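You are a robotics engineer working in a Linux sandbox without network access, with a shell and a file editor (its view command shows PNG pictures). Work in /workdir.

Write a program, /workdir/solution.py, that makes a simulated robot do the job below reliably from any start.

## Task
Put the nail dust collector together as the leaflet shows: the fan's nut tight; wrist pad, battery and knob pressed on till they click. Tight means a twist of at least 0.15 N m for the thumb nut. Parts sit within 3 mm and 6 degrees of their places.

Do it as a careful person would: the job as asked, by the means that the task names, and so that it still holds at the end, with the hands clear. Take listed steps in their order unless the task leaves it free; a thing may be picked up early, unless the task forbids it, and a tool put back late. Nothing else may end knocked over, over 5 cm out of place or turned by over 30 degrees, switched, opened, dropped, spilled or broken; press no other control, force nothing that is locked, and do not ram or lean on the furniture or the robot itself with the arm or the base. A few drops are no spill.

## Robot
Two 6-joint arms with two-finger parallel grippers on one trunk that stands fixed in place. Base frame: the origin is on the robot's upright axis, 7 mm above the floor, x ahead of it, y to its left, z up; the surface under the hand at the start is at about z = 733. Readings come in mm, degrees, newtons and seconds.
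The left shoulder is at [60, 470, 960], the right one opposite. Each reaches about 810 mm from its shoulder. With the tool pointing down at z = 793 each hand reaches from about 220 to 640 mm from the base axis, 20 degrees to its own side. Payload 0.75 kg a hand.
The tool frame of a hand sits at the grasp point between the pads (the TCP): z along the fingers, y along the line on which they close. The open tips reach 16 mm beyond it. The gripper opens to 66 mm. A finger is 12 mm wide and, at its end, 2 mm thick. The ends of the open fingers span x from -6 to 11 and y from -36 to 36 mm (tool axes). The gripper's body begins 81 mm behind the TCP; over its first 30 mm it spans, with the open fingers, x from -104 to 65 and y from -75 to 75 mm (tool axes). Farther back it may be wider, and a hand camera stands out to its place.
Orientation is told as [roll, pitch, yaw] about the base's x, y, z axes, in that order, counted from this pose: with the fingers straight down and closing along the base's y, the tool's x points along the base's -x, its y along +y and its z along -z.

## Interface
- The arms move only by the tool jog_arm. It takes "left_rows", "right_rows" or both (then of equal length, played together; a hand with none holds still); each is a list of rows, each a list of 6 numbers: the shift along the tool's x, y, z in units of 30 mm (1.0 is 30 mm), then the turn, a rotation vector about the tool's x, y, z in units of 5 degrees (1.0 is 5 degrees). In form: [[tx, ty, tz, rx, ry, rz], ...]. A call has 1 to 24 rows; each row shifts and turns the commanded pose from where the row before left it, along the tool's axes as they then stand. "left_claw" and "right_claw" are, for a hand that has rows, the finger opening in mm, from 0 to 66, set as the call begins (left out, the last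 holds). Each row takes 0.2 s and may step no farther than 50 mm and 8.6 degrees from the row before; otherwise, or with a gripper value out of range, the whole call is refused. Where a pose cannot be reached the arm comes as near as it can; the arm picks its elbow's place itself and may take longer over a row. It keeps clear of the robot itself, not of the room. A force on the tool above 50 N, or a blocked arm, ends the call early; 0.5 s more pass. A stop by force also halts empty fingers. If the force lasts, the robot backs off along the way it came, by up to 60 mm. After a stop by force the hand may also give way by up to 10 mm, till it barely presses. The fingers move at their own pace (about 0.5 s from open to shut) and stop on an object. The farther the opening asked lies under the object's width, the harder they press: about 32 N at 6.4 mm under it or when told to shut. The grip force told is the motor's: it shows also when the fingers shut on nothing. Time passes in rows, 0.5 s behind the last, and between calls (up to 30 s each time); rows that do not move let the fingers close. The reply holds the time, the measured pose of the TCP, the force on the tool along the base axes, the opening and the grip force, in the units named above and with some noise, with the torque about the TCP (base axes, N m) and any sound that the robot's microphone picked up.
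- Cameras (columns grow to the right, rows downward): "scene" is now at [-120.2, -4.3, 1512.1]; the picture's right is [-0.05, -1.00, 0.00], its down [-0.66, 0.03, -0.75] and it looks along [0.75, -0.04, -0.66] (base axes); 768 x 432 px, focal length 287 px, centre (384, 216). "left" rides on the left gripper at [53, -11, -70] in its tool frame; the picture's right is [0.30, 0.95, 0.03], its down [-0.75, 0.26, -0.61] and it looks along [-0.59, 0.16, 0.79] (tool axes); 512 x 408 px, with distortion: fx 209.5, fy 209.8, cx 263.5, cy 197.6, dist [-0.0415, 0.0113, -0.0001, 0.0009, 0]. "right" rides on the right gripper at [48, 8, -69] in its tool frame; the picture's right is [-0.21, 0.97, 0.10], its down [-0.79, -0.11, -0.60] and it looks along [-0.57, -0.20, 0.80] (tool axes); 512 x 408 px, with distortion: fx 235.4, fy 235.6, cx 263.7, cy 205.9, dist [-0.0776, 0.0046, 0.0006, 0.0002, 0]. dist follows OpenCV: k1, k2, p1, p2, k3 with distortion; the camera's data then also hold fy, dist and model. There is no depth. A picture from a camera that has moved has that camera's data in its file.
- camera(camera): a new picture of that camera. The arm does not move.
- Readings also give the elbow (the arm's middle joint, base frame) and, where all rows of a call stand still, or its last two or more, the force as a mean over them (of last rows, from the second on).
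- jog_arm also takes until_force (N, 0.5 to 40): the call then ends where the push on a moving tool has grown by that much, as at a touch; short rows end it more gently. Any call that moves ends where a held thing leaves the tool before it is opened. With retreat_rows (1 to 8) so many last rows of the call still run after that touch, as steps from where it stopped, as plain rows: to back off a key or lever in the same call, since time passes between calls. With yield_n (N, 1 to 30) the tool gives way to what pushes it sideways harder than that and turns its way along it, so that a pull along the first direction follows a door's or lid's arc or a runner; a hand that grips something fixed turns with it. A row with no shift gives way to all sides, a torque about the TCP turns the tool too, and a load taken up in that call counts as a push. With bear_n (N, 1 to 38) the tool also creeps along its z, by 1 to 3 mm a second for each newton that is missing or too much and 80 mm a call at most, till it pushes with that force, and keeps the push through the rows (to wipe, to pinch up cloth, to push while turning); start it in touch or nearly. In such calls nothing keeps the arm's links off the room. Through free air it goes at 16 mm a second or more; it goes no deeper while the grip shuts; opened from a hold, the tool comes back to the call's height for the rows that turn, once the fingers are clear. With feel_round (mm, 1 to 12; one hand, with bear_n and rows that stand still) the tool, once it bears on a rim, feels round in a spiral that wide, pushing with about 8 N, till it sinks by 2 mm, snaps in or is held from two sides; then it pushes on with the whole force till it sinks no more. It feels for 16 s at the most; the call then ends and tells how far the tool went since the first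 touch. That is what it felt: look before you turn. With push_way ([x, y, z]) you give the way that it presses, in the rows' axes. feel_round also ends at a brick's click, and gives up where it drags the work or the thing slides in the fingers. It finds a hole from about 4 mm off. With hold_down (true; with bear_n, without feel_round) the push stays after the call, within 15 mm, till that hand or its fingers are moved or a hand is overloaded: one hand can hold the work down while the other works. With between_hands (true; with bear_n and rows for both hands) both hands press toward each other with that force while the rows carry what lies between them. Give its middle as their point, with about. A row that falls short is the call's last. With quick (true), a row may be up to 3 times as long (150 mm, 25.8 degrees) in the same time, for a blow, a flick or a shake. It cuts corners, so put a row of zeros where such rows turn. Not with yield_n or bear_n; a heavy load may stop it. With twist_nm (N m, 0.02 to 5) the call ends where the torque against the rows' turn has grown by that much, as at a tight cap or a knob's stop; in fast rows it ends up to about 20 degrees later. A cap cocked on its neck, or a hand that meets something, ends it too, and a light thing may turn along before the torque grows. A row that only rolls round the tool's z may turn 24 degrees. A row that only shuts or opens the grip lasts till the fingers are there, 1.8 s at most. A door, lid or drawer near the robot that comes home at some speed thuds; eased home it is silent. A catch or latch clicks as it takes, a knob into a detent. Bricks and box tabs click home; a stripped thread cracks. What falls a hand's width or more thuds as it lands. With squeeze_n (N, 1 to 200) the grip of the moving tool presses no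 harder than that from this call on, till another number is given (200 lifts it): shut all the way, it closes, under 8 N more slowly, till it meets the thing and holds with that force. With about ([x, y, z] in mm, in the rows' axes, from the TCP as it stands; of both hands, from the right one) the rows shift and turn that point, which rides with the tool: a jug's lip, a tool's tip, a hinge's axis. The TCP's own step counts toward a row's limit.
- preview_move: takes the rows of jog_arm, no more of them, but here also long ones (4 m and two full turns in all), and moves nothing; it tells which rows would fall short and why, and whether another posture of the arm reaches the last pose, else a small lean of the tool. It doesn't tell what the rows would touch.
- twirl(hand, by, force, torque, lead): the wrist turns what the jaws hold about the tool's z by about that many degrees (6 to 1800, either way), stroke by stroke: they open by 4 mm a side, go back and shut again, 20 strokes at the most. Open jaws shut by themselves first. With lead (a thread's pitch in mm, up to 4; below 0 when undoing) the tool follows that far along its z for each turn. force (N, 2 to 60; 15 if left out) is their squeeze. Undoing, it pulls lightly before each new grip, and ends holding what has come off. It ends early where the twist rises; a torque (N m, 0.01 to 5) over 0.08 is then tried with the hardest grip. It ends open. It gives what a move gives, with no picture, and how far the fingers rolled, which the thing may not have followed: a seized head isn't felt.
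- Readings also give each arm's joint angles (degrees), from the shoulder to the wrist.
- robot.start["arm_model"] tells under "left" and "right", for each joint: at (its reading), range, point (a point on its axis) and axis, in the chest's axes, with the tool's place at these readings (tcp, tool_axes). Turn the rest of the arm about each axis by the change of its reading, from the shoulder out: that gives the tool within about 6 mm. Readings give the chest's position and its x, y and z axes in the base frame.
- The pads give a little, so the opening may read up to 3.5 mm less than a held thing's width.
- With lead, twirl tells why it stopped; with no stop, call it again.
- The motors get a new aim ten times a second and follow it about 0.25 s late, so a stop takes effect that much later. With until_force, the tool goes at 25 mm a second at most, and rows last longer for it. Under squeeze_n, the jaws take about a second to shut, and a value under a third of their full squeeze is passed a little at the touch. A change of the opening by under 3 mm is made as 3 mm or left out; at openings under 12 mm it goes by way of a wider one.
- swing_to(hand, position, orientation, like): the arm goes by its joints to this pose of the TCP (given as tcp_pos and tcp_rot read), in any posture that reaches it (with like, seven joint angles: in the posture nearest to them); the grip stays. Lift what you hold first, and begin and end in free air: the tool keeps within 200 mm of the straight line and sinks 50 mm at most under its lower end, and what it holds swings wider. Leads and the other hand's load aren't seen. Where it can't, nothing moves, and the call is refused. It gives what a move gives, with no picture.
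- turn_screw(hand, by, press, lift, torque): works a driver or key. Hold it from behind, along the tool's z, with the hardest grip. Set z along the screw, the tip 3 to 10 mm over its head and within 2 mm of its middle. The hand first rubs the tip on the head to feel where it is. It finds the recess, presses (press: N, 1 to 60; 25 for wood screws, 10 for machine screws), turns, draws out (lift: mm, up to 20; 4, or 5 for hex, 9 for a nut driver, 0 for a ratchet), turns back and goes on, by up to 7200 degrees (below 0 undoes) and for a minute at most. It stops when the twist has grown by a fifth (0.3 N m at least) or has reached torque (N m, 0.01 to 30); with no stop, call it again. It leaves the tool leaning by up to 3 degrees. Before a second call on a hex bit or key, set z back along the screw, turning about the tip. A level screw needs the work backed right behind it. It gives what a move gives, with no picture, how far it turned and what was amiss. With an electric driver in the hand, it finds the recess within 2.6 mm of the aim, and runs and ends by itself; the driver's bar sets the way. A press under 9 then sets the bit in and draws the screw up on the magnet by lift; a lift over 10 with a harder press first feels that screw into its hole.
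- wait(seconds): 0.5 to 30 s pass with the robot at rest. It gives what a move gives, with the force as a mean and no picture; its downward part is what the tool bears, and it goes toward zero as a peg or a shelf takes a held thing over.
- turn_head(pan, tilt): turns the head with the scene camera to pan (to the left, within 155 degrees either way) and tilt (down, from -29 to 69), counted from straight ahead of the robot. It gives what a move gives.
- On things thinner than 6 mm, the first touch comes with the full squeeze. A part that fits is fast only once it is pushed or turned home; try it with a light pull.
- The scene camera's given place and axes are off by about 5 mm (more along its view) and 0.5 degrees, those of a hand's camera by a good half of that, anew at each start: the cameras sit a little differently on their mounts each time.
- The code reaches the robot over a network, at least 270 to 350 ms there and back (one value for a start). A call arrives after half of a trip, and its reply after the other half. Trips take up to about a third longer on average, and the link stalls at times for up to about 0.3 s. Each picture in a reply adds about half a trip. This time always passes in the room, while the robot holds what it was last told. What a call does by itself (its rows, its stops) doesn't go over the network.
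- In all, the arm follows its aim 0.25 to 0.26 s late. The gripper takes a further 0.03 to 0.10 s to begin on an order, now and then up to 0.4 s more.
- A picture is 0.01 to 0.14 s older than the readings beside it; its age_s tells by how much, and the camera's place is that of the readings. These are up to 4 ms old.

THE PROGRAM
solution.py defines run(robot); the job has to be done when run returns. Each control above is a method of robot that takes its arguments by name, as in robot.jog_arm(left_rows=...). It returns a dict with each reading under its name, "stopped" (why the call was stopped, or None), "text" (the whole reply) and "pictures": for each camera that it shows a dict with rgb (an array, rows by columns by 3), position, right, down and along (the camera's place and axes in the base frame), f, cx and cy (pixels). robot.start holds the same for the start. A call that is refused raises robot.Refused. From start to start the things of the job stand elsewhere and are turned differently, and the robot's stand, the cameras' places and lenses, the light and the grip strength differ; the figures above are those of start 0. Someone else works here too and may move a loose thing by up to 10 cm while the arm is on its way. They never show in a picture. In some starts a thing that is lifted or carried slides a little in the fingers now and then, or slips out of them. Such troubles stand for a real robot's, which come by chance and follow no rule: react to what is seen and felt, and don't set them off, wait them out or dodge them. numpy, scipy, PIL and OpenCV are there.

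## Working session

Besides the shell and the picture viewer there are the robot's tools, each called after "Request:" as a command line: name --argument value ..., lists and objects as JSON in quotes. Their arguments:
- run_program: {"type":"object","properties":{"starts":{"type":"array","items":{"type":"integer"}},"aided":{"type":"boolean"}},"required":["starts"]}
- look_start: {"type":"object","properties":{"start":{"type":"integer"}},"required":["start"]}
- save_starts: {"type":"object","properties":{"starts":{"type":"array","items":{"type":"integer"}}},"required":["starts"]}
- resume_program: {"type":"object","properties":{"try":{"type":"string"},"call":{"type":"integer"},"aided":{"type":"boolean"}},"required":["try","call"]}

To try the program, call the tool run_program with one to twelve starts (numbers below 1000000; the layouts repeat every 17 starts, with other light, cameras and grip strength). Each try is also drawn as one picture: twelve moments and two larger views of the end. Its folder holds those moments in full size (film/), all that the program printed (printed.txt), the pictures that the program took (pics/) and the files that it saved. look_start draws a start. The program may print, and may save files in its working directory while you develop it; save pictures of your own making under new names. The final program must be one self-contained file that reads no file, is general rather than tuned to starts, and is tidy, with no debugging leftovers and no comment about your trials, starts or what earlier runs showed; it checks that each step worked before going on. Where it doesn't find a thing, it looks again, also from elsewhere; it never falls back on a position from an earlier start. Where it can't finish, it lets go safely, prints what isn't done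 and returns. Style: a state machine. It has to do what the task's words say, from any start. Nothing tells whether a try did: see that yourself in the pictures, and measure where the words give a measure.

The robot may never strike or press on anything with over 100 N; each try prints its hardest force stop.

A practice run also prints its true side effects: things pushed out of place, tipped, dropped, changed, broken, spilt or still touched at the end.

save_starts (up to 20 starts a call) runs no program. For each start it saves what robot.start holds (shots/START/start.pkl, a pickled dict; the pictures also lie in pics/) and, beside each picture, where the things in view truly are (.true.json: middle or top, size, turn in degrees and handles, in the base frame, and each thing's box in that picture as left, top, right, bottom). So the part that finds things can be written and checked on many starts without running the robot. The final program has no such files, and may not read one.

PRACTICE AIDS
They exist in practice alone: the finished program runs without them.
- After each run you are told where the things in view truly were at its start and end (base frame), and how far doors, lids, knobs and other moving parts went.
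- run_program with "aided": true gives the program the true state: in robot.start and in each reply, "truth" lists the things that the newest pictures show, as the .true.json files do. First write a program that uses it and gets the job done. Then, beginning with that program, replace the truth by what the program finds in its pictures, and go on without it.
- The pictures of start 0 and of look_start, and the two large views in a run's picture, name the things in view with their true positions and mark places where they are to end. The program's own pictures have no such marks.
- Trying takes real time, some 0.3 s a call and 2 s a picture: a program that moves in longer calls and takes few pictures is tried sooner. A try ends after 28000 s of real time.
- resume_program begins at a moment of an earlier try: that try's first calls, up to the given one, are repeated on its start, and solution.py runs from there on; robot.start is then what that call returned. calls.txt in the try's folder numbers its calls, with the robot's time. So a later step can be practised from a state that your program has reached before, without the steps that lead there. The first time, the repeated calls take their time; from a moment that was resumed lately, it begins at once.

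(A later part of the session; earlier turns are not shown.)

```bash
cd /workdir && cat src/e_calibration.py src/f_arm.py
```

```text
# ---------------------------------------------------------------- the arms' geometry

SHOULDERS = {'left': np.array([60.0, 470.0, 960.1]), 'right': np.array([60.0, -470.0, 960.1])}
UPPER_ARM, ELBOW_OFFSET, FOREARM, HAND = 300.0, 59.55, 300.0, 199.8
JOINT_RANGE = np.array([[-150, -95, 24, -120, 14, -172], [150, 66, 165, 120, 121, 172]])


def spin(axis, angle):
    """The rotation matrix about the x (0), y (1) or z (2) axis."""
    cos, sin = math.cos(math.radians(angle)), math.sin(math.radians(angle))
    return np.array((((1, 0, 0), (0, cos, -sin), (0, sin, cos)), ((cos, 0, sin), (0, 1, 0), (-sin, 0, cos)),
                     ((cos, -sin, 0), (sin, cos, 0), (0, 0, 1)))[axis])


def forward(side, joints):
    """The tool's pose in the base frame, as the motors reckon it."""
    axes = spin(2, joints[0]) @ spin(1, joints[1])
    point = SHOULDERS[side] + axes @ (ELBOW_OFFSET, 0, UPPER_ARM)
    axes = axes @ spin(1, joints[2] - 90)
    point = point + axes[:, 0] * FOREARM
    axes = axes @ spin(0, joints[3]) @ spin(1, joints[4]) @ spin(0, joints[5])
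    pose = shift(*(point + axes[:, 0] * HAND))
    pose[:3, :3] = axes[:, ::-1] * (-1, 1, 1)
    return pose


def backward(side, poses):
    """The joint angles for which forward() gives these poses; out of reach, the elbow comes out straight."""
    wrist = poses[..., :3, 3] - poses[..., :3, 2] * HAND - SHOULDERS[side]
    reach, upper = length(wrist), math.hypot(ELBOW_OFFSET, UPPER_ARM)
    rise = 90 - arccos(wrist[..., 2] / reach)
    shoulder = bearing((ELBOW_OFFSET, UPPER_ARM)) - rise - arccos((upper ** 2 + reach ** 2 - FOREARM ** 2) / (2 * upper * reach))
    dip = arccos((FOREARM ** 2 + reach ** 2 - upper ** 2) / (2 * FOREARM * reach)) - rise
    outward = unit(wrist * (1, 1, 0))
    along = outward * np.cos(np.radians(dip))[..., None] - UP * np.sin(np.radians(dip))[..., None]
    across = np.cross(UP, outward)
    hand = np.stack([along, across, np.cross(along, across)], -2) @ poses[..., :3, :3]
    return np.stack([bearing((wrist[..., 0], wrist[..., 1])), shoulder, 90 + dip - shoulder,
                     bearing((-hand[..., 2, 2], hand[..., 1, 2])), arccos(hand[..., 0, 2]),
                     bearing((-hand[..., 0, 0], hand[..., 0, 1]))], -1)


def leeway(joints):
    """How far the joint that is nearest to an end of its working range is from it."""
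    return np.minimum(joints - JOINT_RANGE[0], JOINT_RANGE[1] - joints).min(-1)


def read_pose(position, angles):
    pose = shift(*position)
    pose[:3, :3] = spin(2, angles[2]) @ spin(1, angles[1]) @ spin(0, angles[0]) * (-1, 1, -1)
    return pose


def pose_angles(pose):
    axes = pose[:3, :3] * (-1, 1, -1)
    return [bearing((axes[2, 2], axes[2, 1])), arccos(axes[2, 0]) - 90, bearing(axes[:, 0])]


def shot_pose(shot):
    left, _, right = np.linalg.svd(np.c_[shot['right'], shot['down'], shot['along']])
    pose = shift(*shot['position'])
    pose[:3, :3] = left @ right
    return pose


def finger_hulls(opening):
    """Convex pieces of both fingers, as points in the tool's frame."""
    sections = [np.array([(x, y, z) for x in (x0, x1) for y in (y0, y1)]) for z, x0, x1, y0, y1 in FINGER]
    pieces = [np.vstack(pair) for pair in zip(sections, sections[1:])]
    pieces.append(lattice((0, 10, -55), (22, 44, -31), 100))
    return [(piece + (0, opening / 2, 0)) * (1, side, 1) for piece in pieces for side in (-1, 1)]


def finger_shape(opening):
    shape = Shape()
    for side in (-1, 1):
        corners = (np.array([(-20.3, 5.3, -35), (-1.7, 0.1, TIP), (7.85, 0.1, TIP), (7.85, 2.9, TIP), (15, 19, -20)])
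                   + (0, opening / 2, 0)) * (1, side, 1)
        for ends, count in zip(zip(corners, corners[1:]), (24, 6, 2, 20)):
            shape.line(*ends[::-side], count, DARK)
    return shape


Sighting = namedtuple('Sighting', 'side joints seen root stay')


class Calibration:
    """Ties both arms to the work frame: the base frame, set down on the table and scaled to the parts' models.

    Each arm's stand, joint zeros and camera mount are fitted to what its camera sees of its own fingers and of
    the collector's base."""
    MIDDLE = (450.0, 0.0)
    ARM_SLACK = np.array([7, 7, 5, .5, .5, .9, .2, .5, .5, 2.5, 2.5, 2.5, 3, 3, 4, .3, .3, .3])

    def __init__(self, start):
        self.mounts = {side: inverse(read_pose(start[side + '_tcp_pos'], start[side + '_tcp_rot']))
                       @ shot_pose(start['pictures'][side]) for side in SHOULDERS}
        self.sightings, self.stays = [], []
        self.adopt(np.zeros(38))

    def adopt(self, values):
        """Takes over the unknowns, each given in units of its own uncertainty."""
        self.values = values
        self.table, self.scale = 735 + 12 * values[0], 1 + 0.03 * values[1]
        errors = dict(zip(SHOULDERS, values[2:38].reshape(2, 18) * self.ARM_SLACK))
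        self.stand = {side: shift(*at) @ nudge(errors[side][:6]) @ shift(*-at) for side, at in SHOULDERS.items()}
        self.zeros = {side: errors[side][6:12] for side in SHOULDERS}
        self.mount = {side: self.mounts[side] @ nudge(errors[side][12:]) for side in SHOULDERS}
        self.bases = [pose @ nudge(step * 20) for pose, step in zip(self.stays, values[38:].reshape(-1, 6))]

    def to_work(self, pose):
        return shift(*self.MIDDLE) @ scaled(inverse(shift(*self.MIDDLE, self.table)) @ pose, 1 / self.scale)

    def tool(self, side, joints):
        return self.to_work(self.stand[side] @ forward(side, joints + self.zeros[side]))

    def camera(self, side, tool):
        return tool @ scaled(self.mount[side], 1 / self.scale)

    def joints(self, side, tools):
        """The joint readings at which the tool is at these poses."""
        poses = shift(*self.MIDDLE, self.table) @ scaled(inverse(shift(*self.MIDDLE)) @ tools, self.scale)
        return backward(side, inverse(self.stand[side]) @ poses) - self.zeros[side]

    def misfit(self, values):
        self.adopt(values)
        parts = [values] + [(base[2, 3] / 0.5, base[2, 0] / 0.003, base[2, 1] / 0.003) for base in self.bases]
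        for side, joints, seen, root, stay in self.sightings:
            expected = (inverse(self.mount[side]) if stay is None
                        else inverse(self.camera(side, self.tool(side, joints))) @ self.bases[stay])
            parts.append(root @ between(seen, expected))
        return np.concatenate(parts)

    def solve(self):
        values = np.r_[self.values, np.zeros(38 + 6 * len(self.stays) - len(self.values))]
        for tolerance in (1e3, 10, 3, 3):
            misfit = self.misfit(values)
            jacobian = np.stack([self.misfit(values + step) - misfit for step in np.eye(len(values)) * 1e-3], 1) / 1e-3
            weighted = jacobian.T / (1 + (misfit / tolerance) ** 2)
            values = values - np.linalg.solve(weighted @ jacobian, weighted @ misfit)
        self.adopt(values)

    def note(self, side, joints, picture, found, stay):
        spread = 0.5 * np.linalg.inv(found.information + 1e-4 * np.eye(6)) + np.diag([0.3] * 3 + [0.15] * 3) ** 2
        root = np.linalg.cholesky(np.linalg.inv(spread)).T
        self.sightings.append(Sighting(side, joints, inverse(picture.pose) @ found.pose, root, stay))

    def add_fingers(self, side, shot, opening):
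        picture = Picture(shot, self.mount[side])
        found = fit(finger_shape(opening), np.eye(4), [picture], (3, 3, 4, .6, .6, .6), (20, 14, 10, 7, 4, 3, 2),
                    pivot=picture.pose)
        if found.share > 0.5:
            found = fit(finger_shape(opening), found.pose, [picture], (2, 2, 2, 1, 1, 1), (2,))
            self.note(side, None, picture, found, None)
        return found

    def add_base(self, side, joints, picture, found):
        """A base that is not where the earlier sightings put it has been moved, and gets a pose of its own."""
        known = sum(sighting.side == side and sighting.stay is not None for sighting in self.sightings)
        if not self.stays or length(between(self.bases[-1], found.pose)[:2]) > (45, 20, 10, 6)[min(known, 3)]:
            self.stays.append(found.pose)
        self.note(side, joints, picture, found, len(self.stays) - 1)
        self.solve()

    def picture(self, side, joints, shot, opening):
        tool = self.tool(side, joints)
        picture = Picture(shot, self.camera(side, tool))
        for hull in finger_hulls(opening):
            picture.cover(place(tool, hull / self.scale))
        return picture


# ---------------------------------------------------------------- moving an arm

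class Setback(Exception):
    """A step that did not work out, and from which the job can go on another way."""


class Arm:
    """Drives one arm by its joints.

    The joints stick and rest off their aim. Coming in along the same short run-up makes that offset (lag)
    repeat, so that it can be measured and aimed off."""
    RUN_UP = np.array([0.8, -3.5, -1.2, 1.2, 3.5, 1.2])
    STIFFNESS = np.array([4.5, 4.5, 5.0, 2.0, 2.0, 2.0])  # N m per degree

    def __init__(self, robot, side, calibration):
        self.robot, self.side, self.calibration = robot, side, calibration
        self.home = backward(side, shift(300, 450 * np.sign(SHOULDERS[side][1]), 1050) @ turn(y=180))
        self.lag = np.array([0.2, 0.2, 0.0, 0.2, 0.3, 0.2])
        self.heard = ''
        self.read(robot.start)
        self.lose_aim()

    def read(self, reply):
        self.joints = backward(self.side, read_pose(reply[self.side + '_tcp_pos'], reply[self.side + '_tcp_rot']))
        self.opening = max(0.0, reply[self.side + '_grip_width'])
        self.force = np.array(reply[self.side + '_wrist_force'])
        self.heard += reply['text']

    def lose_aim(self):
        """After a move that ended by itself, the pose that the motors aim at is only roughly known."""
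        self.aim, self.aim_known = self.joints, False

    @property
    def tool(self):
        return self.calibration.tool(self.side, self.joints)

    def solve(self, tools):
        return self.calibration.joints(self.side, tools)

    def shot(self):
        return self.robot.camera(camera=self.side)['pictures'][self.side]

    def look(self):
        return self.calibration.picture(self.side, self.joints, self.shot(), self.opening)

    def swing(self, joints):
        pose, sign = forward(self.side, joints), -np.sign(SHOULDERS[self.side][1])
        self.read(self.robot.swing_to(hand=self.side, position=pose[:3, 3].tolist(), orientation=np.array(pose_angles(pose)).tolist(),
                                      like=np.insert(joints * (sign, 1, 1, sign, 1, sign), 2, 0).tolist()))
        self.aim, self.aim_known = joints, True
        if np.abs(self.joints - joints).max() > 6:
            self.lose_aim()
            raise Setback('the arm did not get there')

    def follow(self, waypoints, pace=30.0, opening=None, pause=1):
        """Moves the aim through these joint angles by at most `pace` mm a row."""
        poses = [forward(self.side, self.aim)]
        for start, end in zip([self.aim] + waypoints, waypoints):
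            for count in itertools.count(1):
                leg = [forward(self.side, joints) for joints in np.linspace(start, end, count + 1)]
                steps = np.array([between(*pair) for pair in zip(leg, leg[1:])])
                if length(steps[:, :3]).max() <= pace and length(steps[:, 3:]).max() <= 8.4:
                    break
            poses += leg[1:]
        rows = [(between(*pair) / (30, 30, 30, 5, 5, 5)).tolist() for pair in zip(poses, poses[1:])] + [[0.0] * 6] * pause
        claw = {} if opening is None else {self.side + '_claw': float(np.clip(opening, 0, 66))}
        for first in range(0, len(rows), 24):
            reply = self.robot.jog_arm(**{self.side + '_rows': rows[first:first + 24]}, **claw)
            self.read(reply)
            if reply['stopped'] or 'out of reach' in reply['text']:
                self.lose_aim()
                raise Setback(reply['stopped'] or 'out of reach')
        self.aim = ([self.aim] + waypoints)[-1]

    def grip(self, opening):
        self.follow([], opening=opening, pause=5)

    def land(self, goal):
        """Comes down to the goal along the run-up."""
        aim = self.solve(goal) - self.lag
        self.follow([aim + self.RUN_UP * share for share in (1, 1, 0.7, 0.45, 0.2, 0)])

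    def settle(self, goal, tolerance, point=None, tries=6):
        """Lands in free air again and again, till the point that rides with the tool is over its place at the goal."""
        point = goal[:3, 3] if point is None else point
        for attempt in range(tries):
            self.land(goal)
            self.lag += (self.joints - self.aim - self.lag) * (0.5 if attempt else 1)
            miss = place(self.tool @ inverse(goal), point) - point
            if length(miss[:2]) < tolerance * (1 + attempt / 6) and abs(miss[2]) < 1 + tolerance:
                break
        note('settle', attempt + 1, miss)  #DEV
        return miss

    def slide(self, vector, pace=8.0, opening=None):
        """Moves the aim along a straight line."""
        start = self.calibration.tool(self.side, self.aim)
        shares = np.linspace(0, 1, math.ceil(length(vector) / 10) + 1)[1:]
        line = [self.solve(shift(*np.multiply(vector, share)) @ start) for share in shares]
        self.follow([np.clip(joints, JOINT_RANGE[0] - 2, JOINT_RANGE[1] + 2) for joints in line], pace, opening)

    def strain(self, force, point):
        """How far the aim has to lie beyond the joints for the tool to push with this force at this point."""
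        local = place(inverse(self.tool), point)
        motion = np.array([place(self.calibration.tool(self.side, self.joints + step), local) - point for step in np.eye(6) * 0.1])
        return np.degrees(motion @ force / 0.1) / 1000 / self.STIFFNESS
```

```bash
cd /workdir && cat src/g_bench.py src/h_planner.py
```

```text
# ---------------------------------------------------------------- the bench

def hand_cloud(opening):
    """Points on the fingers, and round the gripper's body, its camera and the wrist with some room to spare."""
    sections = np.array(FINGER)[::-1]
    finger = [(np.interp(z, sections[:, 0], sections[:, i]), np.interp(z, sections[:, 0], sections[:, j]) + opening / 2, z)
              for z in (TIP, 4, -8, -20, -32, -48, -64) for i in (1, 2) for j in (3, 4)]
    return np.vstack([finger, np.multiply(finger, (1, -1, 1)), lattice((-110, -80, -118), (70, 80, -75), 45),
                      lattice((35, -35, -55), (72, 35, -55), 40), lattice((-45, -45, -240), (45, 45, -160), 90)])


class Bench:
    """Where the things are, and where the table is free."""
    LOW, HIGH, PITCH = np.array([200.0, -640.0]), np.array([840.0, 640.0]), 4.0

    def __init__(self):
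        self.poses = {}
        self.fitted = []
        self.overview = None

    def move(self, name, pose):
        """Notes a new pose; the base and what is fitted to it move as one."""
        change = pose @ inverse(self.poses.setdefault(name, pose))
        for other in self.fitted if name in self.fitted else [name]:
            self.poses[other] = change @ self.poses[other]

    def others(self, *names):
        return [(SHAPES[name], pose) for name, pose in self.poses.items() if name not in names]

    def clearance(self, frames, cloud, *ignored):
        """For each frame, how far the cloud placed there stays from the table and from the things."""
        points = cloud @ frames[:, :3, :3].swapaxes(1, 2) + frames[:, None, :3, 3]
        least = np.minimum(5 * points[..., 2].min(1), 40)
        for shape, pose in self.others(*ignored):
            corners = place(pose, shape.cloud())
            near = ((points > corners.min(0) - 40) & (points < corners.max(0) + 40)).all(2)
            np.minimum.at(least, np.nonzero(near)[0], shape.distance(place(inverse(pose), points[near])))
        return least

    def candidates(self, name, screens):
        """Poses at which the overview seems to show the thing, best first, leaving out what the screens explain."""
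        shape, found = SHAPES[name], []
        for rest, y in itertools.product(PARTS[name].rests, (-380, 0, 380)):
            for score, pose in search(self.overview, shape, *rest, (520, y), (290, 200), 6):
                inner = place(pose, (shape.cloud() + shape.cloud().mean(0)) / 2)
                ground = inner - (inner - self.overview.eye) * ((inner[:, 2] - 1) / (inner[:, 2] - self.overview.eye[2]))[:, None]
                taken = [screen.hides(place(inverse(at), ground), place(inverse(at), self.overview.eye)) for screen, at in screens]
                if np.mean(np.any(taken, 0)) < 0.5 and self.sample(self.table, pose[:3, 3]):
                    match = fit(shape, pose, [self.overview], (8, 8, 0.1, 0.1, 0.1, 6), (3, 2, 2))
                    found.append((score + 0.3 * match.share, match.pose))
        return [pose for _, pose in sorted(found, key=lambda item: -item[0])]

    def survey(self, picture, known=()):
        """Takes in a picture of the scene camera; the poses of the known things are kept."""
        self.overview = picture
        self.map_surfaces()
        self.poses = {name: self.poses[name] for name in known}
        if 'leaflet' not in known:
            self.poses['leaflet'] = self.find_leaflet()
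        for name in ('base', 'yellow filter', 'teal filter', 'duct', 'pad', 'battery', 'nut', 'grille', 'rotor', 'knob'):
            found = [] if name in known else self.candidates(name, self.others())
            if found:
                self.poses[name] = found[0]

    def find_leaflet(self):
        shape = SHAPES['leaflet']
        guesses = [pose for y in (-200, 0, 200) for _, pose in search(self.overview, shape, turn(z=-125), 70, (760, y), (170, 110), 2)]
        return max((fit(shape, pose, [self.overview], (30, 30, 3, 0.3, 0.3, 8)) for pose in guesses),
                   key=lambda match: match.share * match.count).pose

    def map_surfaces(self):
        """Sorts the table into bare wood and plain board, by colour and smoothness."""
        colours, shown = self.overview.plan_view(self.LOW, self.HIGH, self.PITCH, 0)
        colours = cv2.GaussianBlur(colours, (0, 0), 0.7)
        hue = colours - colours.mean(2, keepdims=True)
        warmth = hue[..., 0] - hue[..., 2]
        middle = np.s_[20:-20, 50:-50]
        wood_hue = np.median(hue[middle][warmth[middle] > np.percentile(warmth[middle], 70)], 0)
        slate_hue = np.median(hue[middle][warmth[middle] < np.percentile(warmth[middle], 40)], 0)
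        apart = length(wood_hue - slate_hue)
        self.wood = cv2.morphologyEx(((length(hue - wood_hue) < 0.35 * apart) & shown).astype(np.uint8), cv2.MORPH_OPEN, np.ones((3, 3)))
        _, labels, stats, _ = cv2.connectedComponentsWithStats(self.wood)
        pieces = [label for label in np.unique(labels[middle]) if label and stats[label, cv2.CC_STAT_AREA] > 400]
        self.table = cv2.fillConvexPoly(np.zeros_like(self.wood), cv2.convexHull(np.argwhere(np.isin(labels, pieces))[:, ::-1].copy()), 1)
        rough = cv2.morphologyEx(colours.mean(2), cv2.MORPH_GRADIENT, np.ones((3, 3)))
        self.wood &= self.table
        self.slate = ((length(hue - slate_hue) < 0.25 * apart) & (rough < 0.1)).astype(np.uint8) & self.table

    def sample(self, layer, points):
        cells = np.clip(np.rint((points[..., :2] - self.LOW) / self.PITCH), 0, np.array(layer.shape) - 1).astype(int)
        return layer[cells[..., 0], cells[..., 1]]

    def room(self, surface, *lifted):
        """For each cell, how far that surface is free round it once the named things are lifted."""
        free, eye = surface.copy(), self.overview.eye
        for name in sorted(self.poses, key=lambda name: name not in lifted):
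            points = place(self.poses[name], SHAPES[name].cloud())
            if name in lifted:
                points = np.vstack([points, eye + (points - eye) * (eye[2] / (eye[2] - points[:, 2:]))])
            hull = cv2.convexHull(np.rint((points[:, :2] - self.LOW) / self.PITCH).astype(np.int32)[:, ::-1].copy())
            cv2.fillConvexPoly(free, hull, int(name in lifted))
            cv2.polylines(free, [hull], True, int(name in lifted), 4)
        return cv2.distanceTransform(np.pad(free, 1), cv2.DIST_L2, 5)[1:-1, 1:-1] * self.PITCH


# ---------------------------------------------------------------- planning

Plan = namedtuple('Plan', 'cost arm grasp lean')
LEANS = (0, -7, 7, -14, 14)
RELAY_COST = 6.0
SMALL_PARTS = ('nut', 'knob', 'battery')


def open_for(grasp):
    return min(66.0, grasp.width + 19)


def leaning(grasp, lean):
    """The grasp's pose with the closing line out of true by that angle; the part turns as the fingers shut."""
    return grasp.pose @ shift(z=TIP - 5) @ turn(x=lean) @ shift(z=5 - TIP - abs(lean) * grasp.width / 250)


class Planner:
    """Chooses arms, grasps, places and paths."""

    def __init__(self, arms, bench):
        self.arms, self.bench = arms, bench

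    def tool_costs(self, arm, tools, opening, *ignored, rise=45, spare=5):
        """The cost of working with the tool at each pose: endless where it is out of reach or would collide."""
        flat = tools.reshape(-1, 4, 4)
        room = np.minimum(leeway(arm.solve(flat)), leeway(arm.solve(shift(z=rise) @ flat)))
        costs, reached = np.full(len(flat), np.inf), room > spare
        if reached.any():
            gap = self.bench.clearance(flat[reached], hand_cloud(opening), *ignored)
            costs[reached] = np.where(gap > 1, 12 / room[reached] + 3 / np.maximum(gap, 1), np.inf)
        return costs.reshape(tools.shape[:-2])

    def grasp_costs(self, arm, name, poses, choices, leans=(0,), spare=5):
        """Costs by pose of the part, grasp and lean."""
        costs = np.zeros((len(poses), len(choices), len(leans)))
        for width in {grasp.width for grasp in choices}:
            group = [i for i, grasp in enumerate(choices) if grasp.width == width]
            tools = np.array(poses)[:, None, None] @ np.array([[leaning(choices[i], lean) for lean in leans] for i in group])
            costs[:, group] = self.tool_costs(arm, tools, open_for(choices[group[0]]), name, spare=spare)
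        return costs + np.square(leans) / 50

    def seats(self, name):
        part = PARTS[name]
        return [self.bench.poses[part.host] @ part.seat @ turn(z=yaw) for yaw in part.turns]

    def seat_costs(self, arm, name, choices, spare=5):
        """Costs by turn of the seat and grasp. A nut has to be held along the tool, so that the wrist can turn it."""
        costs = self.grasp_costs(arm, name, self.seats(name), choices, spare=spare)[..., 0]
        if PARTS[name].hold == 'screw':
            costs[:, [grasp.pose[2, 2] > -0.997 for grasp in choices]] = np.inf
        return costs

    def best_pick(self, name, onward, arms):
        """The cheapest way to take the part, given the cost of going on with each arm and grasp."""
        choices, plans = PARTS[name].grasps, []
        for arm in arms:
            costs = self.grasp_costs(arm, name, [self.bench.poses[name]], choices, LEANS)[0]
            usable = np.flatnonzero(np.isfinite(costs).any(1))
            if len(usable):
                kept = [choices[i] for i in usable]
                costs = costs[usable] + (onward(arm, kept) + [grasp.cost for grasp in kept])[:, None]
                grasp, lean = np.unravel_index(costs.argmin(), costs.shape)
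                plans.append(Plan(costs.min(), arm, kept[grasp], LEANS[lean]))
        return min(plans, key=lambda plan: plan.cost, default=Plan(np.inf, None, None, 0))

    def to_seat(self, name):
        return self.best_pick(name, lambda arm, choices: self.seat_costs(arm, name, choices).min(0), self.arms)

    def to_table(self, name, stops):
        """The cheapest way to take the part to one of the stops, which are pairs of a pose and its cost."""
        poses, costs = [pose for pose, _ in stops], np.array([cost for _, cost in stops])
        return self.best_pick(name, lambda arm, choices: (self.grasp_costs(arm, name, poses, choices)[..., 0] + costs[:, None]).min(0),
                              self.arms if stops else ())

    def spots(self, name):
        """Free places for the part on the table or a board, each with a cost."""
        bench, found = self.bench, []
        size = length(place(PARTS[name].rests[0].pose, SHAPES[name].cloud())[:, :2]).max()
        for surface, height, cost in ((bench.wood, 0, 0), (bench.slate, 5.5, 1)):
            room = bench.room(surface)
            for _ in range(14):
                cell = np.unravel_index(room.argmax(), room.shape)
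                if room[cell] > size + 8:
                    found.append((shift(*(bench.LOW + np.array(cell) * bench.PITCH), height), cost + 20 / (room[cell] - size)))
                cv2.circle(room, (int(cell[1]), int(cell[0])), 16, 0, -1)
        return found

    def relay_stops(self, name):
        """Poses on the table from which the part can be taken straight to its seat."""
        part = PARTS[name]
        stops = [(spot @ turn(z=yaw) @ rest.pose, cost + RELAY_COST) for spot, cost in self.spots(name)
                 for rest in part.rests for yaw in range(0, 360, 30)]
        onward = np.full(len(stops), np.inf)
        for arm in self.arms if stops else ():
            costs = self.seat_costs(arm, name, part.grasps).min(0) + [grasp.cost for grasp in part.grasps]
            best = costs.argsort()[:16]
            picks = self.grasp_costs(arm, name, [pose for pose, _ in stops], [part.grasps[i] for i in best], spare=10)
            onward = np.minimum(onward, (picks[..., 0] + costs[best]).min(1))
        return [(pose, cost + more) for (pose, cost), more in zip(stops, onward) if np.isfinite(more)]

    @staticmethod
    def shaft_reach(bases):
        """How far the shaft is from the nearer and from the farther shoulder."""
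        shaft = (bases @ shift(*FAN))[..., :2, 3]
        return np.sort([length(shaft - shoulder[:2]) for shoulder in SHOULDERS.values()], 0)

    def in_the_way(self, base):
        return [name for name in SMALL_PARTS if name in self.bench.poses and name not in self.bench.fitted
                and SHAPES['base'].distance(place(inverse(base) @ self.bench.poses[name], SHAPES[name].cloud())).min() < 22]

    def nut_turners(self, base, spare=5):
        """The arms that can stand upright over the shaft."""
        tools = base @ shift(*FAN, 62) @ np.array([turn(z=yaw) @ turn(y=180) for yaw in (0, 120, 240)])
        return [arm for arm in self.arms if leeway(arm.solve(tools)).max() > spare]

    def base_stops(self):
        """Free poses for the base at which a hand can turn the nut."""
        bench, start = self.bench, self.bench.poses['base']
        room = bench.room(bench.wood, 'base', *SMALL_PARTS)
        level = turn(z=bearing(start[:, 0]))
        poses = np.array([shift(x, y) @ turn(z=yaw) @ level for x, y, yaw in lattice((300, -200, -36), (560, 200, 36), 12)])
        footprint = lattice((-104, -78, 0), (104, 78, 0), 15)
        gap = bench.sample(room, footprint @ poses[:, :3, :3].swapaxes(1, 2) + poses[:, None, :3, 3]).min(1)
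        near, far = self.shaft_reach(poses)
        costs = (20 / np.maximum(gap, 1) + np.maximum(near - 550, 0) / 30 + np.maximum(far - 580, 0) / 50
                 + length(poses[:, :3, 3] - start[:3, 3]) / 300 + length(poses[:, :3, 0] - start[:3, 0]))
        stops = [(poses[i], costs[i] + 3 * len(self.in_the_way(poses[i])))
                 for i in np.flatnonzero((gap > 7) & (near < 590)) if self.nut_turners(poses[i], 16)]
        return sorted(stops, key=lambda stop: stop[1])[:40]

    def viewpoint(self, arm, point, distance, sideways=0.0, rolls=range(-150, 151, 30), tilt=0, cant=0):
        """Cost and joint angles of a pose from which the hand camera has the point in the free part of its picture."""
        aimed = shift(*point) @ turn(z=bearing(point - SHOULDERS[arm.side])) @ turn(x=cant)
        tools = np.array([aimed @ turn(y=180 - lean) @ turn(z=roll) @ shift(0.2 * distance - 37, sideways, -distance)
                          for lean in range(tilt, 70, 5) for roll in rolls])
        joints = arm.solve(tools)
        slant = arccos(unit((tools @ (50, 0, -70, 1))[:, :3] - point)[:, 2])
        costs = self.tool_costs(arm, tools, 66, rise=0) + (slant / 30) ** 2 + np.abs(joints - arm.joints).max(1) / 200
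        costs[self.bench.clearance(tools, hand_cloud(66)) < 22] = np.inf
        return costs.min(), joints[costs.argmin()]

    def path(self, arm, goal, cloud, *ignored):
        """Waypoints to the goal's joint angles that keep the cloud round the tool clear, raised and drawn in as needed."""
        lift, tuck = np.array([0, -1, 0, 0, 1, 0]), np.array([0, -1, 1.8, 0, -0.8, 0])
        start, best = arm.aim, (-np.inf, None)
        for first, last, middle in sorted(itertools.product((0, 4, 9, 15), (0, 4, 9, 15), (0, 15, 35)), key=sum):
            corners = [start + lift * first, (start + goal + lift * (first + last)) / 2 + tuck * middle, goal + lift * last]
            corners = [np.clip(joints, *JOINT_RANGE) for joints in corners] + [goal]
            track = np.vstack([np.linspace(a, b, int(np.abs((b - a) / (2, 2, 3, 6, 6, 9)).max()) + 2)
                               for a, b in zip([start] + corners, corners)])
            tools = np.array([arm.calibration.tool(arm.side, joints) for joints in track])
            gaps = self.bench.clearance(tools, cloud, *ignored)
            away = [length((tools - end)[:, :3, 3]) + 40 * length((tools - end)[:, :3, 0]) for end in tools[[0, -1]]]
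            wanted = np.minimum(32, np.minimum(gaps[0] + 0.4 * away[0], gaps[-1] + 0.4 * away[1]) - 3)
            best = max(best, ((gaps - wanted).min(), corners), key=lambda option: option[0])
            if best[0] >= 0:
                break
        note('path', first, last, middle, best[0]) if best[0] < 0 else None  #DEV
        if best[0] < -22:
            raise Setback('no clear path')
        return best[1]
```

```bash
cd /workdir && cat src/i_job.py; cat dev/hook.py; cat dev/build.py; ls dev; ls
```

```text
# ---------------------------------------------------------------- the job

# Views of the base from which an arm is calibrated: distance, roll, least tilt, cant and finger opening.
CALIBRATION_VIEWS = ((210, 0, 0, 0, 66), (140, -80, 0, 15, 66), (120, -160, 20, 0, 50), (130, -30, 40, -15, 40),
                     (140, 80, 0, -15, 50), (120, 160, 40, 10, 66), (90, 40, 0, 0, 66))
LYING, TRACKED = (6, 6, 4, 4, 4, 8), (4, 4, 2, 0.6, 0.6, 2)


def merit(match, shape, pictures):
    """The share of edge points that fit, marked down where little of the shape is in view."""
    whole = sum(len(shape.seen_from(match.pose, picture.eye)[0]) for picture in pictures)
    return match.share * min(1.0, match.count / (0.6 * whole + 1))


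def label_up(pose, picture):
    """The pose of the lying battery, turned so that its top is the end that bears the print."""
    options = [pose, pose @ shift(z=67.5) @ turn(y=180)]
    patch = lattice((-12, -11.6, 42), (12, -11.6, 60), 1)[None]
    blues = [log_colour(picture.colours(picture.pixels(place(option, patch)))) @ TINTS[BLUE] for option in options]
    return options[int(np.argmax([np.abs(np.diff(blue)).mean() for blue in blues]))]


class Job:
    """Each state is a method that returns the next one. A Setback leads to recover."""

    def __init__(self, robot):
        self.robot = robot
        self.calibration = Calibration(robot.start)
        self.arms = [Arm(robot, side, self.calibration) for side in SHOULDERS]
        self.bench = Bench()
        self.planner = Planner(self.arms, self.bench)
        self.order = list(PARTS)
        self.fastened = set()
        self.setbacks = Counter()
        self.scene_shift = np.eye(4)
        self.arm, self.name = self.arms[0], 'base'
        self.plan = self.held = self.stops = None
        self.pictures = []

    def run(self):
        state = self.survey
        while state:
            note('==', state.__name__, self.name, self.arm.side)  #DEV
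            try:
                state = state()
            except (Setback, self.robot.Refused) as setback:
                print(f'{self.name}: {setback}')
                note('SETBACK', setback)  #DEV
                self.setbacks[self.name] += 1
                state = self.recover if self.setbacks[self.name] < 3 else None

    # ---- helpers

    @property
    def part(self):
        return PARTS[self.name]

    def middle(self, name):
        return place(self.bench.poses[name], SHAPES[name].cloud()).mean(0)

    def travel(self, joints, opening=None):
        arm, cloud, ignored = self.arm, hand_cloud(max(self.arm.opening, opening or 0)), ()
        if self.held:
            cloud, ignored = np.vstack([cloud, place(inverse(self.held.pose), self.part.shape.cloud())]), (self.name,)
        if not arm.aim_known:
            arm.swing(np.clip(arm.joints + (0, -3, 0, 0, 3, 0), *JOINT_RANGE))
        arm.follow(self.planner.path(arm, joints, cloud, *ignored), 22 if self.held else 32, opening)

    def use(self, arm):
        """Only one arm is out over the table at a time."""
        if arm is not self.arm:
            self.park()
            self.arm = arm

    def park(self):
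        if np.abs(self.arm.aim - self.arm.home).max() > 0.1:
            self.travel(self.arm.home, 66)

    def look_over_table(self, *known):
        self.park()
        shot = self.robot.camera(camera='scene')['pictures']['scene']
        picture = Picture(shot, self.scene_shift @ self.calibration.to_work(shot_pose(shot)))
        self.bench.survey(picture, known)
        keep(picture.pose, dict(self.bench.poses))  #DEV

    def view(self, point, distance, sideways=0.0):
        options = [(*self.planner.viewpoint(arm, point, distance, sideways), arm) for arm in self.arms]
        cost, joints, arm = min(options, key=lambda option: option[0] + 2 * (option[2] is not self.arm))
        if not np.isfinite(cost):
            raise Setback('no place to look from')
        self.use(arm)
        self.travel(joints, 66)
        return arm.look()

    def screens(self, name):
        """What may hide the named thing: the assembly and what the hand holds."""
        found = [(SHAPES[other], self.bench.poses[other]) for other in self.bench.fitted if other != name]
        if self.held and name != self.name:
            found.append((self.part.shape, self.arm.tool @ inverse(self.held.pose)))
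        return found

    def recognise(self, name, picture, near, slack=LYING):
        """The best match for the part within a hand's length of a point, if it is good enough."""
        shape, screens = SHAPES[name], self.screens(name)
        matches = []
        for rest in PARTS[name].rests:
            for rank, (_, pose) in enumerate(search(picture, shape, *rest, near, 130, 5)):
                for yaw in range(0, int(rest.period) if rank == 0 and rest.period else 1, 90):
                    guess = pose @ inverse(rest.pose) @ turn(z=yaw) @ rest.pose
                    matches.append(fit(shape, guess, [picture], slack, (10, 8, 6, 4, 3, 2, 2), screens))
        best = max(matches, key=lambda match: merit(match, shape, [picture]))
        note('recognise', name, merit(best, shape, [picture]), best.share, best.count, between(np.eye(4), best.pose), 'moved', length(best.pose[:2, 3] - near[:2])); keep(picture.pose, {name: best.pose})  #DEV
        return best if merit(best, shape, [picture]) > 0.45 else None

    def track(self, name, pictures, slack=TRACKED):
        """Refines a known pose; tells whether the newest picture still shows the thing there."""
        shape, screens = SHAPES[name], self.screens(name)
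        match = fit(shape, self.bench.poses[name], pictures, slack, screens=screens)
        newest = fit(shape, match.pose, pictures[-1:], (1, 1, 1, 0.5, 0.5, 0.5), (3, 2), screens)
        note('track', name, match.share, match.count, 'new', newest.share, newest.count, between(self.bench.poses[name], match.pose), between(match.pose, newest.pose)); keep(pictures[-1].pose, {name: match.pose})  #DEV
        there = newest.share > 0.4 or newest.count < 25
        if there:
            self.bench.move(name, match.pose)
        return there

    def measure_hold(self, picture, slack):
        """Finds how the part sits in the fingers."""
        if self.arm.opening < max(1.2, self.held.width - 6):
            self.held = None
            raise Setback('it is not in the fingers')
        tool = self.arm.tool
        match = fit(self.part.shape, tool @ inverse(self.held.pose), [picture], slack, (14, 11, 8, 6, 4, 3, 2, 2),
                    self.screens(self.name), tool @ shift(PAD_MIDDLE, 0, TIP - 5))
        note('hold', match.share, match.count, between(self.held.pose, inverse(match.pose) @ tool), 'w', self.arm.opening); keep(picture.pose, {self.name: match.pose})  #DEV
        self.held = self.held._replace(pose=inverse(match.pose) @ tool)
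        self.bench.move(self.name, match.pose)

    def release(self):
        self.arm.grip(open_for(self.held))
        self.held = None
        self.arm.slide(25 * UP - 25 * self.arm.tool[:3, 2], 12)

    # ---- states

    def survey(self):
        for arm in self.arms:
            arm.swing(arm.home)
        self.robot.turn_head(pan=0, tilt=48)
        self.look_over_table()
        return self.calibrate

    def calibrate(self):
        for arm in sorted(self.arms, key=lambda arm: length((SHOULDERS[arm.side] - self.middle('base'))[:2])):
            self.use(arm)
            for distance, roll, tilt, cant, opening in CALIBRATION_VIEWS:
                cost, joints = self.planner.viewpoint(arm, self.middle('base'), distance, 0, (roll, roll - 20, roll + 20), tilt, cant)
                if not np.isfinite(cost):
                    note('no view', roll)  #DEV
                    continue
                self.travel(joints, opening)
                shot = arm.shot()
                self.calibration.add_fingers(arm.side, shot, arm.opening)
                picture = self.calibration.picture(arm.side, arm.joints, shot, arm.opening)
                match = self.recognise('base', picture, self.middle('base'), (20, 20, 20, 4, 4, 8))
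                if match:
                    match = fit(SHAPES['base'], match.pose, [picture], (20, 20, 20, 4, 4, 8), (3, 2), pivot=match.pose)
                    self.calibration.add_base(arm.side, arm.joints, picture, match)
                    self.bench.move('base', self.calibration.bases[-1])
        note('calibrated', self.calibration.table, self.calibration.scale * 208, true('base'))  #DEV
        self.bench.fitted.append('base')
        return self.choose

    def choose(self):
        """Decides which part to move next."""
        self.look_over_table(*self.bench.fitted)
        self.name = next((name for name in self.order if name not in self.bench.fitted), None)
        self.stops = None
        if 'nut' not in self.fastened and not self.planner.nut_turners(self.bench.poses['base'], 9):
            self.name, self.stops = 'base', self.planner.base_stops()
            if not self.stops:
                raise Setback('there is no free place within reach')
            goal = self.stops[0][0]
            note('base goal', between(np.eye(4), goal), self.stops[0][1], self.planner.in_the_way(goal))  #DEV
            if self.planner.in_the_way(goal):
                self.name = self.planner.in_the_way(goal)[0]
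                self.stops = [(spot @ turn(z=yaw) @ self.part.rests[0].pose, cost) for spot, cost in self.planner.spots(self.name)
                              for yaw in range(0, 360, 30) if length(spot[:3, 3] - goal[:3, 3]) > 190]
            else:
                self.stops = [stop for stop in self.stops if not self.planner.in_the_way(stop[0])]
        return self.find if self.name else None

    def find(self):
        """Measures the part from two sides with a hand camera."""
        name, bench = self.name, self.bench
        guesses = [self.middle(name)] if name in bench.poses else []
        for point in guesses:
            match = self.recognise(name, first := self.view(point, 110, 35), point)
            if match:
                bench.move(name, label_up(match.pose, first) if name == 'battery' and match.pose[2, 2] < 0.5 else match.pose)
                self.pictures = [first, self.view(self.middle(name), 70, -45)]
                if self.track(name, self.pictures, LYING):
                    return self.prepare
        raise Setback('not found')

    def prepare(self):
        """Chooses the arm and the grasp, and whether the part has to be set down on the way."""
        if self.stops:
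            self.plan = self.planner.to_table(self.name, self.stops)
        else:
            self.plan = self.planner.to_seat(self.name)
            if self.plan.cost > RELAY_COST + 2:
                stops = self.planner.relay_stops(self.name)
                relay = self.planner.to_table(self.name, stops)
                note('relay', self.plan.cost, relay.cost, len(stops))  #DEV
                if relay.cost < self.plan.cost:
                    self.plan, self.stops = relay, stops
        if not np.isfinite(self.plan.cost):
            raise Setback('no grasp reaches it')
        note('plan', self.plan.cost, self.plan.arm.side, 'tilt', float(arccos(-self.plan.grasp.pose[2, 2])), 'lean', self.plan.lean, 'at', self.plan.grasp.pose[:3, 3])  #DEV
        return self.pick

    def pick(self):
        name, (_, arm, grasp, lean) = self.name, self.plan
        if arm is not self.arm:
            self.pictures = []
        self.use(arm)

        def goal(back):
            return self.bench.poses[name] @ leaning(grasp, lean) @ shift(z=-back)

        self.travel(arm.solve(shift(z=30) @ goal(25)), open_for(grasp))
        arm.settle(goal(25), 2.0, tries=2)
        for attempt in range(3):
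            self.pictures = self.pictures[-2:] + [arm.look()]
            if not self.track(name, self.pictures, LYING):
                arm.slide(40 * UP, 12)
                return self.find
            miss = between(goal(0), arm.tool)
            note('miss', miss)  #DEV
            if (np.abs(miss[:3]) < (1.2, 2.0, 1.3)).all():
                break
            arm.settle(goal(0), 0.9, tries=3)
        self.held = grasp._replace(pose=inverse(self.bench.poses[name]) @ arm.tool)
        arm.grip(0)
        arm.slide(50 * UP)
        self.measure_hold(arm.look(), (3, 3, 3, 5, 5, 5))
        note(true(name))  #DEV
        return self.set_down if self.stops else self.align

    def set_down(self):
        arm, poses = self.arm, [pose for pose, _ in self.stops]
        costs = self.planner.grasp_costs(arm, self.name, poses, [self.held], spare=1)[:, 0, 0] + [cost for _, cost in self.stops]
        if not np.isfinite(costs.min()):
            raise Setback('nowhere to set it down')
        pose = poses[costs.argmin()]
        note('set down', costs.min(), between(np.eye(4), pose))  #DEV
        self.travel(arm.solve(shift(z=45) @ pose @ self.held.pose))
        self.measure_hold(arm.look(), (3, 3, 3, 5, 5, 5))
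        arm.settle(shift(z=14) @ pose @ self.held.pose, 2.0, tries=2)
        arm.slide(-17 * UP, 3)
        self.bench.move(self.name, pose)
        note(true(self.name))  #DEV
        self.release()
        self.stops = None
        return self.check if self.name == 'base' else self.choose

    def seat_tool(self):
        """The tool's pose that puts the held part on its seat."""
        costs = self.planner.seat_costs(self.arm, self.name, [self.held], spare=0.5)[:, 0]
        tools = np.array(self.planner.seats(self.name)) @ self.held.pose
        if not np.isfinite(costs.min()):
            raise Setback('it cannot be seated as it is held')
        return tools[(costs + np.abs(self.arm.solve(tools) - self.arm.joints).max(1) / 100).argmin()]

    def align(self):
        """Carries the part to where the camera sees most of its host, and measures both."""
        arm, host, goal = self.arm, self.part.host, self.seat_tool()
        tools = np.array([shift(*offset) @ shift(z=self.part.entry + height) @ goal for height in (40, 75)
                          for offset in np.vstack([np.zeros((1, 3)), ring(8) * 50, ring(8) * 100])])
        cloud = np.vstack([hand_cloud(arm.opening), place(inverse(self.held.pose), self.part.shape.cloud())])
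        tools = tools[(leeway(arm.solve(tools)) > 0) & (self.bench.clearance(tools, cloud, self.name) > 18)]
        if not len(tools):
            raise Setback('no place to look from')
        shot = self.robot.start['pictures'][arm.side]
        counts = [len(self.calibration.picture(arm.side, arm.solve(tool), shot, arm.opening).edges(
            SHAPES[host], self.bench.poses[host], 2, self.screens(host)[:-1] + [(self.part.shape, tool @ inverse(self.held.pose))])[0])
            for tool in tools]
        self.travel(arm.solve(tools[np.argmax(counts / (1 + length(tools[:, :3, 3] - goal[:3, 3]) / 300))]))
        self.pictures = [arm.look()]
        self.measure_hold(self.pictures[0], (2, 1, 2, 2, 3, 2))
        if not self.track(host, self.pictures):
            raise Setback('the base has moved')
        return self.insert

    def insert(self):
        arm, part = self.arm, self.part

        def foot():
            return between(self.planner.seats(self.name)[0], arm.tool @ inverse(self.held.pose))

        self.travel(arm.solve(shift(z=part.entry + 40) @ self.seat_tool()))
        arm.settle(shift(z=part.entry + 12) @ self.seat_tool(), 2.0, tries=1)
        self.pictures.append(arm.look())
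        self.measure_hold(self.pictures[-1], (2, 1, 2, 2, 3, 2))
        if not self.track(part.host, self.pictures):
            raise Setback('the base has moved')
        goal = self.seat_tool()
        for attempt in range(4):
            hover = shift(z=part.entry + 4) @ goal
            arm.settle(hover, 0.4, (hover @ inverse(self.held.pose))[:3, 3], 8)
            note('hover', foot(), true_rel(self.name))  #DEV
            for _ in range(4):
                arm.slide(-3 * UP, 1.5)
                note('  down', foot(), arm.force, true_rel(self.name))  #DEV
            if foot()[2] < part.entry - 1.5 or part.hold == 'screw':
                break
            arm.slide(25 * UP)
        else:
            raise Setback('it does not go in')
        keep(arm.look().pose, {self.name: arm.tool @ inverse(self.held.pose), part.host: self.bench.poses[part.host]})  #DEV
        for _ in range(8):
            before = foot()[2]
            if part.hold == 'screw':
                break
            arm.slide(-7 * UP, 3)
            note('  sink', foot(), arm.force, true_rel(self.name))  #DEV
            if before - foot()[2] < 1:
                break
        self.bench.move(self.name, goal @ inverse(self.held.pose))
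        return {'screw': self.tighten, 'click': self.press, None: self.let_go}[part.hold]

    def tighten(self):
        arm = self.arm
        for _ in range(3):
            reply = self.robot.twirl(hand=arm.side, by=1800, force=15, torque=0.25, lead=1.5)
            arm.read(reply)
            note(reply['stopped'], reply['text'][:400], true_rel('nut'), true('base'))  #DEV
            if reply['stopped']:
                break
        arm.lose_aim()
        self.fastened.add('nut')
        return self.let_go

    def press(self):
        arm, start = self.arm, self.arm.joints - self.arm.lag
        point = self.middle(self.name)
        for force in (12, 20, 28, 36, 42):
            arm.heard = ''
            arm.follow([start + arm.strain(-force * UP, point)], 4)
            note('press', force, arm.force, arm.tool[:3, 3], true_rel(self.name), [x for x in arm.heard.split('\n') if 'sound' in x or 'click' in x])  #DEV
            if 'click' in arm.heard:
                self.fastened.add(self.name)
                break
        arm.follow([arm.joints - arm.lag], 15)
        return self.let_go

    def let_go(self):
        if self.arm.aim_known:
            self.arm.follow([self.arm.joints - (0, 0.8, 0.2, 0, 0, 0)], 8)
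        self.release()
        self.bench.fitted.append(self.name)
        return self.check

    def check(self):
        picture = self.view(self.middle(self.name), 100, 30)
        self.track('base', [picture], LYING if self.name == 'base' else TRACKED)
        match = fit(self.part.shape, self.bench.poses[self.name], [picture], (2, 2, 3, 3, 3, 5), screens=self.screens(self.name))
        note('check', match.share, match.count, between(self.bench.poses[self.name], match.pose), true_rel(self.name)); keep(picture.pose, {self.name: match.pose})  #DEV
        return self.choose

    def recover(self):
        if self.held:
            return None
        return self.choose


def run(robot):
    Job(robot).run()
import pickle, time, traceback
np.set_printoptions(precision=1, suppress=True, linewidth=200)
LOG, NOTES, TRUTH = [], [], {}
def note(*a):
    NOTES.append('%d ' % (len(LOG) - 1) + ' '.join('%.2f' % x if isinstance(x, float) else str(x) for x in a))
def keep(*a): LOG[-1][2].setdefault('marks', []).append(a)
def true(name): return next((t for n, t in TRUTH.items() if name.split()[0] in n.split() and 'board' not in n), None)
def true_rel(name, host='base'):
    t, b = true(name), true(host)
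    if not t or not b: return None
    s = true('base')['size'][0] / 208
    return 'TRUE', spin(2, -b['yaw']) @ (np.array(t['centre']) - [*b['centre'][:2], b['foot_top_z'][0]]) / s, (t['yaw'] - b['yaw'] + 180) % 360 - 180, t['tilt']
class Tap:
    def __init__(s, r): s.r = r; s.start = r.start; s.Refused = r.Refused; s.add('start', {}, r.start)
    def add(s, n, k, o):
        LOG.append((n, k, o))
        for t in o.get('truth') or (): TRUTH[t['name']] = t
    def __getattr__(s, n):
        def f(**k):
            try: o = getattr(s.r, n)(**k)
            except s.Refused as e: note('REFUSED', n, e); raise
            s.add(n, k, o); return o
        return f
main = run
def run(robot):
    t = time.process_time()
    try: main(Tap(robot))
    except Exception: note(traceback.format_exc()); print(traceback.format_exc()[-600:])
    note('cpu', time.process_time() - t)
    pickle.dump(LOG, open('log.pkl', 'wb')); open('notes.txt', 'w').write('\n'.join(NOTES) + '\n')
import glob,sys,re
src=''.join(open(f).read() for f in sorted(glob.glob('/workdir/src/*.py')))
open('/workdir/dev/sol.py','w').write(src+'\ndef note(*a): pass\ndef keep(*a): pass\n')
if sys.argv[1:]==['final']: open('/workdir/solution.py','w').write(re.sub(r'.*#DEV\n','',src))
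elif len(sys.argv)>1: open('/workdir/solution.py','w').write(src+''.join('\n\n'+open('/workdir/dev/'+f).read() for f in sys.argv[1:]))
an4.py
an5.py
an6.py
an7.py
an8.py
ba1.py
ba2.py
ba3.pkl
ba3.py
ba4.pkl
build.py
cal1.py
cal3.pkl
cams3.pkl
click1.py
dv.py
ed.py
ex1.py
ex2.py
ex3.py
ex4.py
ex5.py
ex6.py
ex_lib.py
fing.py
hook.py
kin.pkl
lay.py
lf1.py
n.sh
rot1.py
rot2.py
rotT.pkl
sc1.py
sol.py
sv1.py
t_survey.py
tl.py
vis0.py
dev
pics
runs
shots
solution.py
src
start0
```

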